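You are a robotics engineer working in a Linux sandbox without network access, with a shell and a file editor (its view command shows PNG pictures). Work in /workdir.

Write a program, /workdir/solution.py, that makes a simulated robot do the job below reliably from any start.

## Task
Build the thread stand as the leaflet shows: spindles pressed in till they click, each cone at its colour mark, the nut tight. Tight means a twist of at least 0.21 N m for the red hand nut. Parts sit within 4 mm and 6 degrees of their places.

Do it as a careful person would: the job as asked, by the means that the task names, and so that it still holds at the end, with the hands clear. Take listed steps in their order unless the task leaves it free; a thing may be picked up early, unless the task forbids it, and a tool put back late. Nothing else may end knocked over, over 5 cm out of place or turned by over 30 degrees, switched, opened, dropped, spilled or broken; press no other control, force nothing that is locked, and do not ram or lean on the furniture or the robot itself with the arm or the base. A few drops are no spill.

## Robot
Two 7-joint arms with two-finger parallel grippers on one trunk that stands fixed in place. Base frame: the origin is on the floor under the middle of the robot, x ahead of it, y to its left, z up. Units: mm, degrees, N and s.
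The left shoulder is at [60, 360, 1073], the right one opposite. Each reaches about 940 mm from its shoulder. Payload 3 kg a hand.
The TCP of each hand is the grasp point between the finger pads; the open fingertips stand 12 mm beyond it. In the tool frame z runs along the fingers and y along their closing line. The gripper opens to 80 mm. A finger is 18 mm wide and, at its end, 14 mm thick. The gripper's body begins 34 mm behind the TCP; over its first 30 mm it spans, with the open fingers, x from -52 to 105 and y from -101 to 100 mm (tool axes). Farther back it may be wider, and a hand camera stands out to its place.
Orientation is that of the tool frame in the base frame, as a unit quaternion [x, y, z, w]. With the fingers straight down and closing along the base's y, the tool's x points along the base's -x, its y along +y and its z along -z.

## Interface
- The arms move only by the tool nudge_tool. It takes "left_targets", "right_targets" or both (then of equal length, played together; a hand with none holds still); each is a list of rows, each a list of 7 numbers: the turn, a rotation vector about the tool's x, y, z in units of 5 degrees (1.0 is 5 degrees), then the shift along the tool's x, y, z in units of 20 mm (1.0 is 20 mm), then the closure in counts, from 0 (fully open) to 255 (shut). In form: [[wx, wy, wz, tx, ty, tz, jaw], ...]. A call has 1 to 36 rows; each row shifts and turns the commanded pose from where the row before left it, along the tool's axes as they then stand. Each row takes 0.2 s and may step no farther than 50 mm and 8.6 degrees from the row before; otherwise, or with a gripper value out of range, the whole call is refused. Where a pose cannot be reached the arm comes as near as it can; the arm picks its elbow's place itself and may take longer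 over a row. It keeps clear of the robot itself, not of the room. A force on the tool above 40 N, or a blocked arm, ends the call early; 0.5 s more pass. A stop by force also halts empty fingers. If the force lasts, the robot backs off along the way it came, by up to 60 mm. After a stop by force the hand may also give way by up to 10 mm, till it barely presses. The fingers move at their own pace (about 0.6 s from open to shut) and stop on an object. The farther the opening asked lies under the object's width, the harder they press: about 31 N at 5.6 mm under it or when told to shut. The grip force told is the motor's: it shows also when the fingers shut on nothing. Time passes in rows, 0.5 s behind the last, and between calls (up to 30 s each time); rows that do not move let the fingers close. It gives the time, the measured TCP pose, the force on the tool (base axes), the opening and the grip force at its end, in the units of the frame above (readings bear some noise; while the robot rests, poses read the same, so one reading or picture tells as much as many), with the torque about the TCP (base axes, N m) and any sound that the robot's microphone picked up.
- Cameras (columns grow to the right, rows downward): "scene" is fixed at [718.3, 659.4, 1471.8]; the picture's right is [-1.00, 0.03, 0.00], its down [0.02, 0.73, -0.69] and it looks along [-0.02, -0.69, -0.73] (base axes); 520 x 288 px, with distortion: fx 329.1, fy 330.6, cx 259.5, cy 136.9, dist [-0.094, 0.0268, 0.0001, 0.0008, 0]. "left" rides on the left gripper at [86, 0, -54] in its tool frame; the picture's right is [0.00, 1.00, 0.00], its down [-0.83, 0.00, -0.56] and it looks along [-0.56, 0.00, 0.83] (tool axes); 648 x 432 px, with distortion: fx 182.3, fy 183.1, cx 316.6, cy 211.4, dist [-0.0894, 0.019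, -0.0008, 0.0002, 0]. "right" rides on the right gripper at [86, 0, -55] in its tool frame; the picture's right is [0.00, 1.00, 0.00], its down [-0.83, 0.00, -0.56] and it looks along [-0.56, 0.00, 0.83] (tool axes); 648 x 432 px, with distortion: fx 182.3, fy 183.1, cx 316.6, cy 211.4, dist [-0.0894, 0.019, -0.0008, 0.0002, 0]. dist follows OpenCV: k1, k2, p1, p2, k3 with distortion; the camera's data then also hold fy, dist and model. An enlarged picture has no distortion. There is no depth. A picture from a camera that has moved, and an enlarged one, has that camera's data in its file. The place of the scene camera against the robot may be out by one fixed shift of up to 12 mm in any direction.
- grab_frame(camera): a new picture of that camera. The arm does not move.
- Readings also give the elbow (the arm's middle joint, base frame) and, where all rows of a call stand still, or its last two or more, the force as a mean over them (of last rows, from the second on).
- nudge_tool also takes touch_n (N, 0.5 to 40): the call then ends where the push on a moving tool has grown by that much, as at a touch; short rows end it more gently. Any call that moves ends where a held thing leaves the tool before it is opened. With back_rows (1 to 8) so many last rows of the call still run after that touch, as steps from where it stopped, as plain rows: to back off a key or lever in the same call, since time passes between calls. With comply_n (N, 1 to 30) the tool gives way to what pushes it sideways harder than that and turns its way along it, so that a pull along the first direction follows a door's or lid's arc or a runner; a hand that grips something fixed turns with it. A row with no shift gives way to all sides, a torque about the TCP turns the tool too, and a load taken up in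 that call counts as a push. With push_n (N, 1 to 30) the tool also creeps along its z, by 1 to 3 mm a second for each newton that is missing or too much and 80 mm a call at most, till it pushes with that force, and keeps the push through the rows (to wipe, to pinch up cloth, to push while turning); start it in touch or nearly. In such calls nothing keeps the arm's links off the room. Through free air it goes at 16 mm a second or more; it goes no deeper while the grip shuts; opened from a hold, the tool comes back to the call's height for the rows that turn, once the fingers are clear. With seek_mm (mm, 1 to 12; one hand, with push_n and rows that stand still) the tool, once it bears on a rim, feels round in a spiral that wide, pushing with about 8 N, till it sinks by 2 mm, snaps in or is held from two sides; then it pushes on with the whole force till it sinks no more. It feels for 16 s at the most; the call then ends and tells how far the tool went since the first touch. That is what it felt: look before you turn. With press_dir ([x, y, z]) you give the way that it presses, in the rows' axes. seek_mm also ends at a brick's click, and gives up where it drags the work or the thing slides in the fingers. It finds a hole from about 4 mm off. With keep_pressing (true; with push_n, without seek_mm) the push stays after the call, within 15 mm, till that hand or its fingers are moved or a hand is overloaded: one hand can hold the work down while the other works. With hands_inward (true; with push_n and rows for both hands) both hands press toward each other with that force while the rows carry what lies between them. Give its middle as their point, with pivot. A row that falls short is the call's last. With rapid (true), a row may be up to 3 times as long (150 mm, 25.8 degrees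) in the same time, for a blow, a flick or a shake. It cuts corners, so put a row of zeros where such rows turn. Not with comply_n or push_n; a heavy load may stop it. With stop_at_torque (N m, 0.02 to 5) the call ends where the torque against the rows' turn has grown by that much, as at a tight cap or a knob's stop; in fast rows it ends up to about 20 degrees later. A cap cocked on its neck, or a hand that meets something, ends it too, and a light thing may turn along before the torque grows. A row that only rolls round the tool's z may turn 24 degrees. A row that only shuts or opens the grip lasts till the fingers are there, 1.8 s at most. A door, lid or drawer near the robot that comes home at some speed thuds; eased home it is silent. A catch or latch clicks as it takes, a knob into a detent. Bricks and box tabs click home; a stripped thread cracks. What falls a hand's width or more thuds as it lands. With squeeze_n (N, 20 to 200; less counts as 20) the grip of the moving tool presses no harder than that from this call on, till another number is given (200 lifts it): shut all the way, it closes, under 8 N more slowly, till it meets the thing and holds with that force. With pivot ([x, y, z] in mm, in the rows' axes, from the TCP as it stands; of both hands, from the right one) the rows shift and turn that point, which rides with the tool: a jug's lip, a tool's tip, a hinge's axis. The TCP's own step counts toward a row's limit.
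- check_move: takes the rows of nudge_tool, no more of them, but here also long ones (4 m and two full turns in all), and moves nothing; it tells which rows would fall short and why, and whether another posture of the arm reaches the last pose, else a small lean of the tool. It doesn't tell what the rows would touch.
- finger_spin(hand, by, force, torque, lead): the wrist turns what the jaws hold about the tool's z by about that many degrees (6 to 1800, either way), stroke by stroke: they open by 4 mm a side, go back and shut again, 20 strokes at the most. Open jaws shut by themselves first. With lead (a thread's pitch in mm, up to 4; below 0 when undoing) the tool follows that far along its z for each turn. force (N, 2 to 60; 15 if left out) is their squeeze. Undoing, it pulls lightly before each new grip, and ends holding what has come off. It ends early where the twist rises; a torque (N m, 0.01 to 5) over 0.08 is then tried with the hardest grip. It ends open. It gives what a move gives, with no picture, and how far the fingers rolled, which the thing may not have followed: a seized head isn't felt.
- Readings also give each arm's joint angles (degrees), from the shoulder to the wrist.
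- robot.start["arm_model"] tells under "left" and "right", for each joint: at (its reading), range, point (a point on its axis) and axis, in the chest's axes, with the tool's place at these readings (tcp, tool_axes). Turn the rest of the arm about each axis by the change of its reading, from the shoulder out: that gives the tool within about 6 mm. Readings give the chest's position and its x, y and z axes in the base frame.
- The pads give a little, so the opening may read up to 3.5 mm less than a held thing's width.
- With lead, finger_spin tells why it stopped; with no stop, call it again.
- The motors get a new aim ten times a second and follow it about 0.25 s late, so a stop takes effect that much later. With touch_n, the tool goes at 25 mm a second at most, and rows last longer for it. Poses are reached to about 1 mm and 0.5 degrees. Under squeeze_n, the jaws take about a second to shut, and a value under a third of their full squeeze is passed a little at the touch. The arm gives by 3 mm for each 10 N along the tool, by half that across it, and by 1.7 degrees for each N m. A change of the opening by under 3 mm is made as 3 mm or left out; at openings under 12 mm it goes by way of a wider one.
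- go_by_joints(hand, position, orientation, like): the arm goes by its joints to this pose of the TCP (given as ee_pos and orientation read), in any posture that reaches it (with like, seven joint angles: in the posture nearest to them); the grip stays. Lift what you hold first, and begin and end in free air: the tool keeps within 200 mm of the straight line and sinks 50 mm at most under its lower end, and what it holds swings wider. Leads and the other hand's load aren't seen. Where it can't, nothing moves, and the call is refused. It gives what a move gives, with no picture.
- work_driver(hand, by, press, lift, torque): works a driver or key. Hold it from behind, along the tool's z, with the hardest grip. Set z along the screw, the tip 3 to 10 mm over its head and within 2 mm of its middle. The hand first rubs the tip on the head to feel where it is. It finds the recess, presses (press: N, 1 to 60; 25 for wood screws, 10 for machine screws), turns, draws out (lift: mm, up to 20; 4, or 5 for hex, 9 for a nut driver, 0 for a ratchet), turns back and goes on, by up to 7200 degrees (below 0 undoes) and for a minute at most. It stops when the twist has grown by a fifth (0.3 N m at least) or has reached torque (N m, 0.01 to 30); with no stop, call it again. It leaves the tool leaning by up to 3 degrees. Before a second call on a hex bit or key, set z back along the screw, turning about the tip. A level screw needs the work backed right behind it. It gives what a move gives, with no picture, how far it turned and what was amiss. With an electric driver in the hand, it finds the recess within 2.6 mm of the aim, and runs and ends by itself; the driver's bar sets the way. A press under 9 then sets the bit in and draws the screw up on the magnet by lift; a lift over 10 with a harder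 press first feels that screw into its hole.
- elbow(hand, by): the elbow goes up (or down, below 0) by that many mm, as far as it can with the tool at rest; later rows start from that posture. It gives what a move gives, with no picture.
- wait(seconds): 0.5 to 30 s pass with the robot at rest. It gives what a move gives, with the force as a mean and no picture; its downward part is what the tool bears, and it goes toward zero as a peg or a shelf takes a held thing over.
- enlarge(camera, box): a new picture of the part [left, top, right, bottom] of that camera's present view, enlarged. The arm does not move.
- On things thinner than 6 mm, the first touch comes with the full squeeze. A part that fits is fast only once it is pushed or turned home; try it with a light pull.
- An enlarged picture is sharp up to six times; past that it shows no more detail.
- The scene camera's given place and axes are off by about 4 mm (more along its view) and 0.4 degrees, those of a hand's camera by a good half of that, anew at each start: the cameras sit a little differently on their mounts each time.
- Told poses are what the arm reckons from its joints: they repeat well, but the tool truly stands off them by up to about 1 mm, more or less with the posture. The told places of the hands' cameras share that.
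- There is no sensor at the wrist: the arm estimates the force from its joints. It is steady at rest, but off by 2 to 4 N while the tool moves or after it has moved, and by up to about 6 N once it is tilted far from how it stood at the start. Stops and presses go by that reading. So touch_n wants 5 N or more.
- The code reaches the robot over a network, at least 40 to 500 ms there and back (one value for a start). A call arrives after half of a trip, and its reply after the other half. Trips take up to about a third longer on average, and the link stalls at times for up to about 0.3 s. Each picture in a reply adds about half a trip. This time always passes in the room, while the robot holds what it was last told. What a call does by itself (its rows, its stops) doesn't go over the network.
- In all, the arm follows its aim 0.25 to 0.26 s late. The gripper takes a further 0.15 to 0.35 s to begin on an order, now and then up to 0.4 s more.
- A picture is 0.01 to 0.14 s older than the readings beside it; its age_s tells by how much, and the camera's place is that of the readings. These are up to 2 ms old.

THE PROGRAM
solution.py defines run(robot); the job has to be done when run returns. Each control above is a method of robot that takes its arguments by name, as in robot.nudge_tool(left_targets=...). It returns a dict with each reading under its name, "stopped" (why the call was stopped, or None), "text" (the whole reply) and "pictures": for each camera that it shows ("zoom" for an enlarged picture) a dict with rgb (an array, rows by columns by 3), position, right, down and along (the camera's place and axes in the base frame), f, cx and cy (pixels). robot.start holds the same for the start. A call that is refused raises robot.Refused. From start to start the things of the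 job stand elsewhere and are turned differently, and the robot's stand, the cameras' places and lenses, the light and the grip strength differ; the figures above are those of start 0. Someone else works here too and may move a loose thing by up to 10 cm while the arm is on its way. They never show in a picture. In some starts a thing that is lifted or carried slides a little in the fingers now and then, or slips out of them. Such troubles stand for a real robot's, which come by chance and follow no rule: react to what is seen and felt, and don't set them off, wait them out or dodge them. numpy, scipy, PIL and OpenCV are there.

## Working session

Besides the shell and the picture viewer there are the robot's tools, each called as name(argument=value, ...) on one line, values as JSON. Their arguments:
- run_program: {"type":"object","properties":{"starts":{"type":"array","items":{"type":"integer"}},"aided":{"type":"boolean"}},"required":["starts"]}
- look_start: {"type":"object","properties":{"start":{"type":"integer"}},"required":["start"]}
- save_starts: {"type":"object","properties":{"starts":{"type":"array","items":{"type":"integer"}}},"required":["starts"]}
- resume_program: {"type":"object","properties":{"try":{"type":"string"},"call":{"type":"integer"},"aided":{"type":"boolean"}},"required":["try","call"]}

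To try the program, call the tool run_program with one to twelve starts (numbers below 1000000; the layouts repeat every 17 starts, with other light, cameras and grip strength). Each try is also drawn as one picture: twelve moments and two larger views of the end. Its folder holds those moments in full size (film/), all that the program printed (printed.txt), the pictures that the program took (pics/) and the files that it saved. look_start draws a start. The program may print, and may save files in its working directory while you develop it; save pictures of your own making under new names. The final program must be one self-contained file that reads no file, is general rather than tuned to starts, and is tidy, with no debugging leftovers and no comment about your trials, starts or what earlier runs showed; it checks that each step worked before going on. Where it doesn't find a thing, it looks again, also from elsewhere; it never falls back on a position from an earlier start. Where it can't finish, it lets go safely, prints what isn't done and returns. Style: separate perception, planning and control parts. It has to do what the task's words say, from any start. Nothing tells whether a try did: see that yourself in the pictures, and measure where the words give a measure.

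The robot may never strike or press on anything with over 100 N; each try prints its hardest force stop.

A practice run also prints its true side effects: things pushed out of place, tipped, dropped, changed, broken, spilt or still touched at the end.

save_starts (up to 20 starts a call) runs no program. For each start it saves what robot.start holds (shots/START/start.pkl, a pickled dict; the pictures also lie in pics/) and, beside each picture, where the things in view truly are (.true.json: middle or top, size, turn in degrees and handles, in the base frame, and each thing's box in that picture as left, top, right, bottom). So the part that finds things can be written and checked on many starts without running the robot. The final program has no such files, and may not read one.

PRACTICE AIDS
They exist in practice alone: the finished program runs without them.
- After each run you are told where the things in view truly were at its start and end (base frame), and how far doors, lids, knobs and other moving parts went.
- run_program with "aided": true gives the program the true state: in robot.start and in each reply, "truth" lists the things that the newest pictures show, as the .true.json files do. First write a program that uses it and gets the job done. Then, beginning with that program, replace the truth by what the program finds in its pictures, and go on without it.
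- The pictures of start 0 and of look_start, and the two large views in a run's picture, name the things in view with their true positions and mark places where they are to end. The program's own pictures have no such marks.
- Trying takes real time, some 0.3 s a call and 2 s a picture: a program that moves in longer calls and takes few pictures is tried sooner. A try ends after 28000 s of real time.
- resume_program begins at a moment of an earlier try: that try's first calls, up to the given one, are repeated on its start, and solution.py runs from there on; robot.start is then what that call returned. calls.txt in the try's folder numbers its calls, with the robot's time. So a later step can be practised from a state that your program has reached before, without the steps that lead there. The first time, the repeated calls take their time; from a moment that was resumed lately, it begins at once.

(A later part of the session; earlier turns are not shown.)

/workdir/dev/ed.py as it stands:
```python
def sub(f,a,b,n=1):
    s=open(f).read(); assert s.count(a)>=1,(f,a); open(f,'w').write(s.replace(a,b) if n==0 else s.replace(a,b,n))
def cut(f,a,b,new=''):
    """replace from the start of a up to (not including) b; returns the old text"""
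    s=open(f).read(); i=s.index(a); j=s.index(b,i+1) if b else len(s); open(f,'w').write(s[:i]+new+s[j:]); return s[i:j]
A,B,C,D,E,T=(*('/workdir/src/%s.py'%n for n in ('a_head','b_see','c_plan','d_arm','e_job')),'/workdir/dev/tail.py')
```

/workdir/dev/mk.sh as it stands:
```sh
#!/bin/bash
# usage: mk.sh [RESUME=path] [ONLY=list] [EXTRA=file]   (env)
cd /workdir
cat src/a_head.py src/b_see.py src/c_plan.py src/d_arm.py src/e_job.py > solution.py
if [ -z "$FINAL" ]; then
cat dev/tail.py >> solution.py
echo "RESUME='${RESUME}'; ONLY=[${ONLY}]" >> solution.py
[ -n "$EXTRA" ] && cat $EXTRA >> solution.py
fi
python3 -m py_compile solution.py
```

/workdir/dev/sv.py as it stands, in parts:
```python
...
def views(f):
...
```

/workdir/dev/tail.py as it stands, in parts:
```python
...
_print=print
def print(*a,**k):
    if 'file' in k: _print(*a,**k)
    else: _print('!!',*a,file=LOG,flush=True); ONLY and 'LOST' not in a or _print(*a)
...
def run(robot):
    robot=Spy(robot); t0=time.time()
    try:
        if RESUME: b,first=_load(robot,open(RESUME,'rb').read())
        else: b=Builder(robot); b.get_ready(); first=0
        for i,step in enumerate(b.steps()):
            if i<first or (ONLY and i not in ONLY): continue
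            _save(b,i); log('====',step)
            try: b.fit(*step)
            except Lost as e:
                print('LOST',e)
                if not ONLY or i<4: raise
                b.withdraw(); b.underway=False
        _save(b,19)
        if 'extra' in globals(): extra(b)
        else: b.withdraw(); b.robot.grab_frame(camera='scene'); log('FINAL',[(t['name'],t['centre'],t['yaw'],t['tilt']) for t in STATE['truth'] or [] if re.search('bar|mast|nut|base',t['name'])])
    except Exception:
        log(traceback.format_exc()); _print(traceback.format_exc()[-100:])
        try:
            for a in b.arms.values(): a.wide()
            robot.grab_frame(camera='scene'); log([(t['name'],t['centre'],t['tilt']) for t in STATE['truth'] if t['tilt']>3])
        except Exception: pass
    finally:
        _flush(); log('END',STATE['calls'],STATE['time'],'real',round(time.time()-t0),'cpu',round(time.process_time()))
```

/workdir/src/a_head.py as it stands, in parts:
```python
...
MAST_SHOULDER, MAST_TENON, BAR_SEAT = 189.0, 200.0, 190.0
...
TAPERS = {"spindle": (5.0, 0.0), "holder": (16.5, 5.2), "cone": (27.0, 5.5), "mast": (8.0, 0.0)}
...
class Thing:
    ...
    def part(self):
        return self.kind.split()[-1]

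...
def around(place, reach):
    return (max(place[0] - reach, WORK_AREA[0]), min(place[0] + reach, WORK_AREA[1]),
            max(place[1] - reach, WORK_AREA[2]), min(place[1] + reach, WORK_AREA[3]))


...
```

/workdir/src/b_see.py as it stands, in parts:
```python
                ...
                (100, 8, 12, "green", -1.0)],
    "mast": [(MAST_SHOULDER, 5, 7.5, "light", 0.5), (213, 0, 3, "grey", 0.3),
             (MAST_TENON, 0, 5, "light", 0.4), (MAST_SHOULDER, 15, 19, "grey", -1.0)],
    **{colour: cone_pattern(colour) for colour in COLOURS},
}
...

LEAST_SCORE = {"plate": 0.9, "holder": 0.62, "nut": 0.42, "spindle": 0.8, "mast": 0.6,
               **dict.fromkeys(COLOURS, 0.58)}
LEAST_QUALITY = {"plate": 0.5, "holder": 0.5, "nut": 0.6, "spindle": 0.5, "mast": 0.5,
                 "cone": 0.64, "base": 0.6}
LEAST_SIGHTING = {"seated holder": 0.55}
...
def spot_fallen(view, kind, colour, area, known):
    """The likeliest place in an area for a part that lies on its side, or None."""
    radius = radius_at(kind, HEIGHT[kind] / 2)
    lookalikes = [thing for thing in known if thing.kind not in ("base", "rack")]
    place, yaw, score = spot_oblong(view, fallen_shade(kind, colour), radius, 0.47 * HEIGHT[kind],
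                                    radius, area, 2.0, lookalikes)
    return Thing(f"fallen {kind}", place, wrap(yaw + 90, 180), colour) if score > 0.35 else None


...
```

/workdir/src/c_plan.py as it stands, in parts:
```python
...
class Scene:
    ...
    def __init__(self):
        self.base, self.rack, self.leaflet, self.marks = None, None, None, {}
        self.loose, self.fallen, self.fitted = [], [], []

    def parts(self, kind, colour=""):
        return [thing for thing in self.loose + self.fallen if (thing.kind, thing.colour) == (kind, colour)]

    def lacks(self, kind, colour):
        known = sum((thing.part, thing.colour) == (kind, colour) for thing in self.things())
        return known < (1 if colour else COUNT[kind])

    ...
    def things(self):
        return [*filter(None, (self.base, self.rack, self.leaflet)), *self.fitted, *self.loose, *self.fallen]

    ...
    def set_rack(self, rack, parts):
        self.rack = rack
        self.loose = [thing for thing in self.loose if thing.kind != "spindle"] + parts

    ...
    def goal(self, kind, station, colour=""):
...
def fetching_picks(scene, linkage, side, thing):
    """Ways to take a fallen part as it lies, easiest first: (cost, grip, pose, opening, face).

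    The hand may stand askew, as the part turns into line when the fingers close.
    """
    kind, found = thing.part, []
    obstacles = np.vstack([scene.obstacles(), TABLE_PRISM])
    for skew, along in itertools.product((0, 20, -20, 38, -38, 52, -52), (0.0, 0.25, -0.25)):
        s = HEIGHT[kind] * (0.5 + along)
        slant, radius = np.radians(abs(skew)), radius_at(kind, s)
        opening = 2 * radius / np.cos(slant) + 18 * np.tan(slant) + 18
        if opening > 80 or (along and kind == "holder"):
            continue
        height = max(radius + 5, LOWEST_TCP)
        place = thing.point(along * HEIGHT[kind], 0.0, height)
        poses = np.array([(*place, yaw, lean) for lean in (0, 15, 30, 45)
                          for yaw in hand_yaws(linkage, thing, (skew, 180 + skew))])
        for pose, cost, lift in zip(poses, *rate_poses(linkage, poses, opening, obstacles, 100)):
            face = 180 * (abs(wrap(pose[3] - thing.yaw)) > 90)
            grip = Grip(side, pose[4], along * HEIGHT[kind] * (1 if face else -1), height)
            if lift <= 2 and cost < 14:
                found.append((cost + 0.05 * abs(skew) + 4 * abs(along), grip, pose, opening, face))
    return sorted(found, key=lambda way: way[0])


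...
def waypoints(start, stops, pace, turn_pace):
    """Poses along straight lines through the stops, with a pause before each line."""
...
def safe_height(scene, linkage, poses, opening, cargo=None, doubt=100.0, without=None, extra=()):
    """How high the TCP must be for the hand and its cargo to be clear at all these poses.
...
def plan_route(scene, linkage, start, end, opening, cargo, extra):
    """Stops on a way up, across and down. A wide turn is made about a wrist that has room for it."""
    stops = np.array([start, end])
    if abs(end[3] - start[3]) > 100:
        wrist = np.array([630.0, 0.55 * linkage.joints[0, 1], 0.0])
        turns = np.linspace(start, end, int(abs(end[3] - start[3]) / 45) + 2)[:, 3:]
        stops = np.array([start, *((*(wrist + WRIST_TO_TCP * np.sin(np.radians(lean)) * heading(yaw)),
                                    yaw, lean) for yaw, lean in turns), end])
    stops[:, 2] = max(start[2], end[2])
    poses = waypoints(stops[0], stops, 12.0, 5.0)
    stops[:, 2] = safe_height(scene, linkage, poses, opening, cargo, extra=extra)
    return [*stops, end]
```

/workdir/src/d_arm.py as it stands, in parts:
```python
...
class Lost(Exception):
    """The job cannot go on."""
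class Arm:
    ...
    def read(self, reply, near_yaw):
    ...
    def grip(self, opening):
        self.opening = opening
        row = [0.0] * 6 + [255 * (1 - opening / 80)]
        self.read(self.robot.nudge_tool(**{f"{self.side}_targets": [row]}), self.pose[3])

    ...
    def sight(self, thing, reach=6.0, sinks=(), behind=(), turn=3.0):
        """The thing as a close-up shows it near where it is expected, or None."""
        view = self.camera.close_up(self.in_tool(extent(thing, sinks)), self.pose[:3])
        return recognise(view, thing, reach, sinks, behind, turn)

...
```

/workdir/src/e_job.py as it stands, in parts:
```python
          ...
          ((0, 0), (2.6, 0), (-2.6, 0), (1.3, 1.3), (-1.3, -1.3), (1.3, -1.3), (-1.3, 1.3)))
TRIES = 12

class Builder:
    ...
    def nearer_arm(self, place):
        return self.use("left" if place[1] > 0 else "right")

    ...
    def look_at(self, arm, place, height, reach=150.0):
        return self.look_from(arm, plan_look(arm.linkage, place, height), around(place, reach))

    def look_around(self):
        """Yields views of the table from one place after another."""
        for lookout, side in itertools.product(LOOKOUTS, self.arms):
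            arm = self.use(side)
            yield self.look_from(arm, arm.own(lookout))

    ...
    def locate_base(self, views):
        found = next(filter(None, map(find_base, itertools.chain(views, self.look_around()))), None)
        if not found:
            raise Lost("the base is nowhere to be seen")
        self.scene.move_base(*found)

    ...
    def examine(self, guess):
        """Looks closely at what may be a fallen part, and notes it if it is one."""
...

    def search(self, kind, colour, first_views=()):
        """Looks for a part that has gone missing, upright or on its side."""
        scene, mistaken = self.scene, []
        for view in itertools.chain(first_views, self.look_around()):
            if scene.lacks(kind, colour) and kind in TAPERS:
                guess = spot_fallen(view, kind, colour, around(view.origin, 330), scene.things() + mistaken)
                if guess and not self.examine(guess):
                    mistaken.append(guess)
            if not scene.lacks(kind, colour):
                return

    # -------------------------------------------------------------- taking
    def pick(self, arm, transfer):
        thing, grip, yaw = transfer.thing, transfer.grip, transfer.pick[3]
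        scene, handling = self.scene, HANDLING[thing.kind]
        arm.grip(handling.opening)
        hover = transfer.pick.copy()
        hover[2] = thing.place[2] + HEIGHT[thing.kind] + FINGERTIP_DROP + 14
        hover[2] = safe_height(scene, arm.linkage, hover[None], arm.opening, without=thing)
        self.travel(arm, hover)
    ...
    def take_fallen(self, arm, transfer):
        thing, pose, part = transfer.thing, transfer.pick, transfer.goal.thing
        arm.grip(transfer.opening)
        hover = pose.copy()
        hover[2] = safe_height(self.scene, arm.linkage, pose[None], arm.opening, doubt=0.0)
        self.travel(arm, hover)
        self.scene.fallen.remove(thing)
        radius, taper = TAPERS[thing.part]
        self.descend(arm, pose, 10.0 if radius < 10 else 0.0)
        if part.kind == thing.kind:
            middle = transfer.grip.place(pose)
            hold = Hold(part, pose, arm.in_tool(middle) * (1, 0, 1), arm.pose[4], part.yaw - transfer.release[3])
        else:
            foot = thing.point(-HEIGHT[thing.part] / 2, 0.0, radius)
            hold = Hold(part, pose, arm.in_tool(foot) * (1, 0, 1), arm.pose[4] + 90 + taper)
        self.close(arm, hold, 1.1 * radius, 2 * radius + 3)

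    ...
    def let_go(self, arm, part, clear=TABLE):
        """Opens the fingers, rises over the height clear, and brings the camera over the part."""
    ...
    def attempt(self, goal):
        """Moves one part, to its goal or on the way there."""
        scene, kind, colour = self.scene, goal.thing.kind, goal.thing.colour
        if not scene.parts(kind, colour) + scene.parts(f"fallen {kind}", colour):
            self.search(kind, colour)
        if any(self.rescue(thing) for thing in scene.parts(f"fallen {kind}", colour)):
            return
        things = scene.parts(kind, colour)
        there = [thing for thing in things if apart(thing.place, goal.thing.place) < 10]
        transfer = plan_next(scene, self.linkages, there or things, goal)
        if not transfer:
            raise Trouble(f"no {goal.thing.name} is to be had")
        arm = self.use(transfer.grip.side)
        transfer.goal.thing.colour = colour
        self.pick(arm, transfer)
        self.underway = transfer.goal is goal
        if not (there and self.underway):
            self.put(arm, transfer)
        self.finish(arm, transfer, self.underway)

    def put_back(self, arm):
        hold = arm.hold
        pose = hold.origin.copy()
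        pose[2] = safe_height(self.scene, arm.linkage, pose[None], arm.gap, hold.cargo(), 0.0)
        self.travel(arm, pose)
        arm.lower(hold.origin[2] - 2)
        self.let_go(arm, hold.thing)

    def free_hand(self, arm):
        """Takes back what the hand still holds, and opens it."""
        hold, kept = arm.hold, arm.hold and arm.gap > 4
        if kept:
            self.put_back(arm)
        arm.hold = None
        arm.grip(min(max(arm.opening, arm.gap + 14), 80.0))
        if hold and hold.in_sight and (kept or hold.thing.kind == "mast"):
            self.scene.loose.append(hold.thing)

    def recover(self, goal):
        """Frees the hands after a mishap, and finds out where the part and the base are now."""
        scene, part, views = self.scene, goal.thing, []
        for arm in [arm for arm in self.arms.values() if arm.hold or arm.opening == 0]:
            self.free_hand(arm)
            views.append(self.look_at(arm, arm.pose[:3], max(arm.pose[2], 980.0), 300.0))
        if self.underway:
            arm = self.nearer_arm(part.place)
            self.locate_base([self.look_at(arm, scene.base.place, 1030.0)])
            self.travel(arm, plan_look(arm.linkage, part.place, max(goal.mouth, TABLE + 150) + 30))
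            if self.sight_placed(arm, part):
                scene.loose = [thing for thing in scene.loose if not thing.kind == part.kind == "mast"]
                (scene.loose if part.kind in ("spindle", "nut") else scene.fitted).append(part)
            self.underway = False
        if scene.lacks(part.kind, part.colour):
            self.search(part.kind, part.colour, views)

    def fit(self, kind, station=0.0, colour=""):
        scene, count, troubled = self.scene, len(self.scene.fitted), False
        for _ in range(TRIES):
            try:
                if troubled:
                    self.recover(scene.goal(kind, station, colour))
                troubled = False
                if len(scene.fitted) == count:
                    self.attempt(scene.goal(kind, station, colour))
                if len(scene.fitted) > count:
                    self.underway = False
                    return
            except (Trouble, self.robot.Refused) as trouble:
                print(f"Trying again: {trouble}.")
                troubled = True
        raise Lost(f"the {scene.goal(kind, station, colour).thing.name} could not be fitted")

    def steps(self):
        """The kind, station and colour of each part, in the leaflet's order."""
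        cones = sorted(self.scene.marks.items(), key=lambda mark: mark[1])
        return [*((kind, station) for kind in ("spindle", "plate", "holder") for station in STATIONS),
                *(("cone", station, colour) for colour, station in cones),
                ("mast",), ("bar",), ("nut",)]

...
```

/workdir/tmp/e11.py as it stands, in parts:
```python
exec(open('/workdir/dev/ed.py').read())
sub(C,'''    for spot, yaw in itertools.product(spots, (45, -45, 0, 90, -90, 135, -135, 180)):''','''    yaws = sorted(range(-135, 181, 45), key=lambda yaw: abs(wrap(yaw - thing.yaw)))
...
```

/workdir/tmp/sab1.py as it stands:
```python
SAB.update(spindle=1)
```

```bash
cd /workdir && cat > tmp/e12.py <<'E'
exec(open('/workdir/dev/ed.py').read())
sub(B,'''not in ("base", "rack")]''','''not in ("base", "rack", "plate", "bar", "nut")]''')
cut(B,'''    "mast": [(MAST_SHOULDER, 5, 7.5''','''    **{colour: cone''')
sub(B,'''"spindle": 0.8, "mast": 0.6,
               **dict''','''"spindle": 0.8, **dict''')
sub(B,'''"spindle": 0.5, "mast": 0.5,
                 "cone"''','''"spindle": 0.5, "cone"''')
sub(C,'''    for skew, along in itertools.product((0, 20, -20, 38, -38, 52, -52), (0.0, 0.25, -0.25)):''','''    for skew, along, spare in itertools.product((0, 20, -20, 38, -38, 52, -52), (0, 0.25, -0.25), (32, 18)):''')
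sub(C,'18 * np.tan(slant) + 18','18 * np.tan(slant) + spare')
sub(C,'''cost + 0.05 * abs(skew) + 4 * abs(along), grip''','''cost + 0.07 * abs(skew) + 4 * abs(along) - 0.1 * spare, grip''')
sub(C,'''        self.rack = rack
''','''        self.rack, self.racked_mast = rack, copy.deepcopy(parts[0])
''')
sub(C,'''self.base, self.rack, self.leaflet, self.marks = None, None, None, {}
        self.loose, self.fallen, self.fitted = [], [], []''','''self.base = self.rack = self.leaflet = self.racked_mast = None
        self.loose, self.fallen, self.fitted, self.marks = [], [], [], {}''')
sub(C,'''    stops[:, 2] = max(start[2], end[2])
    poses = waypoints(stops[0], stops, 12.0, 5.0)
    stops[:, 2] = safe_height(scene, linkage, poses, opening, cargo, extra=extra)
''','''    stops[:, 2] = start[2]
    poses = waypoints(stops[0], stops, 12.0, 5.0)
    stops[:, 2] = safe_height(scene, linkage, poses, opening, cargo, extra=extra)
    stops[1:, 2] = max(stops[0, 2], end[2])
''')
cut(E,'''    def search(''','''    # -------------------------------------------------------------- taking''','''    def search(self, kind, colour, first_views):
        """Looks over the table anew, and goes on while a part is missing, upright or on its side."""
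        scene, mistaken = self.scene, []
        if kind == "mast" and scene.lacks(kind, colour):
            arm = self.nearer_arm(scene.racked_mast.place)
            self.look_at(arm, scene.racked_mast.place, 1010.0)
            scene.loose += filter(None, [arm.sight(scene.racked_mast, 10.0)])
        for number, view in enumerate(itertools.chain(first_views, self.look_around())):
            if scene.lacks(kind, colour) and kind in TAPERS:
                guess = spot_fallen(view, kind, colour, around(view.origin, 330), scene.things() + mistaken)
                if guess and not self.examine(guess):
                    mistaken.append(guess)
            if number and not scene.lacks(kind, colour):
                return

''')
sub(E,'10.0 if radius < 10 else 0.0)','6.0 if radius < 10 else 0.0)')
sub(E,'1.1 * radius, 2 * radius + 3)','1.1 * radius, arm.opening - 12)')
sub(E,'''        if not scene.parts(kind, colour) + scene.parts(f"fallen {kind}", colour):
            self.search(kind, colour)
''','')
sub(E,'''        hold, kept = arm.hold, arm.hold and arm.gap > 4
        if kept:
            self.put_back(arm)
        arm.hold = None
        arm.grip(min(max(arm.opening, arm.gap + 14), 80.0))
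        if hold and hold.in_sight and (kept or hold.thing.kind == "mast"):
            self.scene.loose.append(hold.thing)
''','''        if arm.hold and arm.gap > 4:
            self.put_back(arm)
        arm.hold = None
        arm.grip(min(max(arm.opening, arm.gap + 14), 80.0))
''')
sub(E,'''        self.let_go(arm, hold.thing)

''','''        self.let_go(arm, hold.thing)
        if hold.in_sight:
            self.scene.loose.append(hold.thing)

''')
sub(E,'''            self.locate_base([self.look_at(arm, scene.base.place, 1030.0)])
''','''            views.append(self.look_at(arm, scene.base.place, 1030.0))
            self.locate_base(views[-1:])
''')
sub(E,'''                scene.loose = [thing for thing in scene.loose if not thing.kind == part.kind == "mast"]
''','')
sub(E,'''        if scene.lacks(part.kind, part.colour):
            self.search(part.kind, part.colour, views)
''','''        self.search(part.kind, part.colour, views)
''')
cut(E,'''    def fit(self''','''    def steps''','''    def fit(self, kind, station=0.0, colour=""):
        """Fits one part. It gives up once the same trouble keeps coming back."""
        scene, count, troubles, troubled = self.scene, len(self.scene.fitted), [], False
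        for _ in range(TRIES):
            try:
                if troubled:
                    self.recover(scene.goal(kind, station, colour))
                troubled = False
                if len(scene.fitted) == count:
                    self.attempt(scene.goal(kind, station, colour))
            except (Trouble, self.robot.Refused) as trouble:
                troubled, troubles = True, [*troubles, str(trouble)]
                if troubles.count(str(trouble)) > REPEATS:
                    raise Lost(trouble) from None
                print(f"Trying again: {trouble}.")
            if len(scene.fitted) > count and not troubled:
                self.underway = False
                return
        raise Lost(f"the {scene.goal(kind, station, colour).thing.name} could not be fitted")

''')
sub(E,'TRIES = 12','TRIES, REPEATS = 16, 3')
sub(T,"_print(traceback.format_exc()[-100:])","_print(traceback.format_exc().split('\\n')[-2][-100:])")
E
python3 tmp/e12.py && echo "SAB.update(holder=1,cone=1,mast=1)" > tmp/sab1.py && ONLY=3,7,11,12,16 EXTRA=tmp/sab1.py dev/mk.sh
```

```text
(no output)
```

```bash
cd /workdir && ls && wc -l src/*.py dev/tail.py solution.py && cat dev/mk.sh && cat tmp/sab1.py && tail -30 solution.py
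```

```text
__pycache__
dev
pics
runs
shots
solution.py
src
start0
tmp
   149 src/a_head.py
   472 src/b_see.py
   479 src/c_plan.py
   136 src/d_arm.py
   482 src/e_job.py
   129 dev/tail.py
  1849 solution.py
  3696 total
#!/bin/bash
# usage: mk.sh [RESUME=path] [ONLY=list] [EXTRA=file]   (env)
cd /workdir
cat src/a_head.py src/b_see.py src/c_plan.py src/d_arm.py src/e_job.py > solution.py
if [ -z "$FINAL" ]; then
cat dev/tail.py >> solution.py
echo "RESUME='${RESUME}'; ONLY=[${ONLY}]" >> solution.py
[ -n "$EXTRA" ] && cat $EXTRA >> solution.py
fi
python3 -m py_compile solution.py
SAB.update(holder=1,cone=1,mast=1)
    for k,(a,c) in d['arms'].items():
        arm=object.__new__(Arm); arm.__dict__.update(a); arm.robot=robot; arm.camera=object.__new__(Camera); arm.camera.__dict__.update(c); arm.camera.robot=robot; b.arms[k]=arm
    b.linkages={k:a.linkage for k,a in b.arms.items()}
    return b,d['step']
def run(robot):
    robot=Spy(robot); t0=time.time()
    try:
        if RESUME: b,first=_load(robot,open(RESUME,'rb').read())
        else: b=Builder(robot); b.get_ready(); first=0
        for i,step in enumerate(b.steps()):
            if i<first or (ONLY and i not in ONLY): continue
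            _save(b,i); log('====',step)
            try: b.fit(*step)
            except Lost as e:
                print('LOST',e)
                if not ONLY or i<4: raise
                b.withdraw(); b.underway=False
        _save(b,19)
        if 'extra' in globals(): extra(b)
        else: b.withdraw(); b.robot.grab_frame(camera='scene'); log('FINAL',[(t['name'],t['centre'],t['yaw'],t['tilt']) for t in STATE['truth'] or [] if re.search('bar|mast|nut|base',t['name'])])
    except Exception:
        log(traceback.format_exc()); _print(traceback.format_exc().split('\n')[-2][-100:])
        try:
            for a in b.arms.values(): a.wide()
            robot.grab_frame(camera='scene'); log([(t['name'],t['centre'],t['tilt']) for t in STATE['truth'] if t['tilt']>3])
        except Exception: pass
    finally:
        _flush(); log('END',STATE['calls'],STATE['time'],'real',round(time.time()-t0),'cpu',round(time.process_time()))
RESUME=''; ONLY=[3,7,11,12,16]
SAB.update(holder=1,cone=1,mast=1)
```

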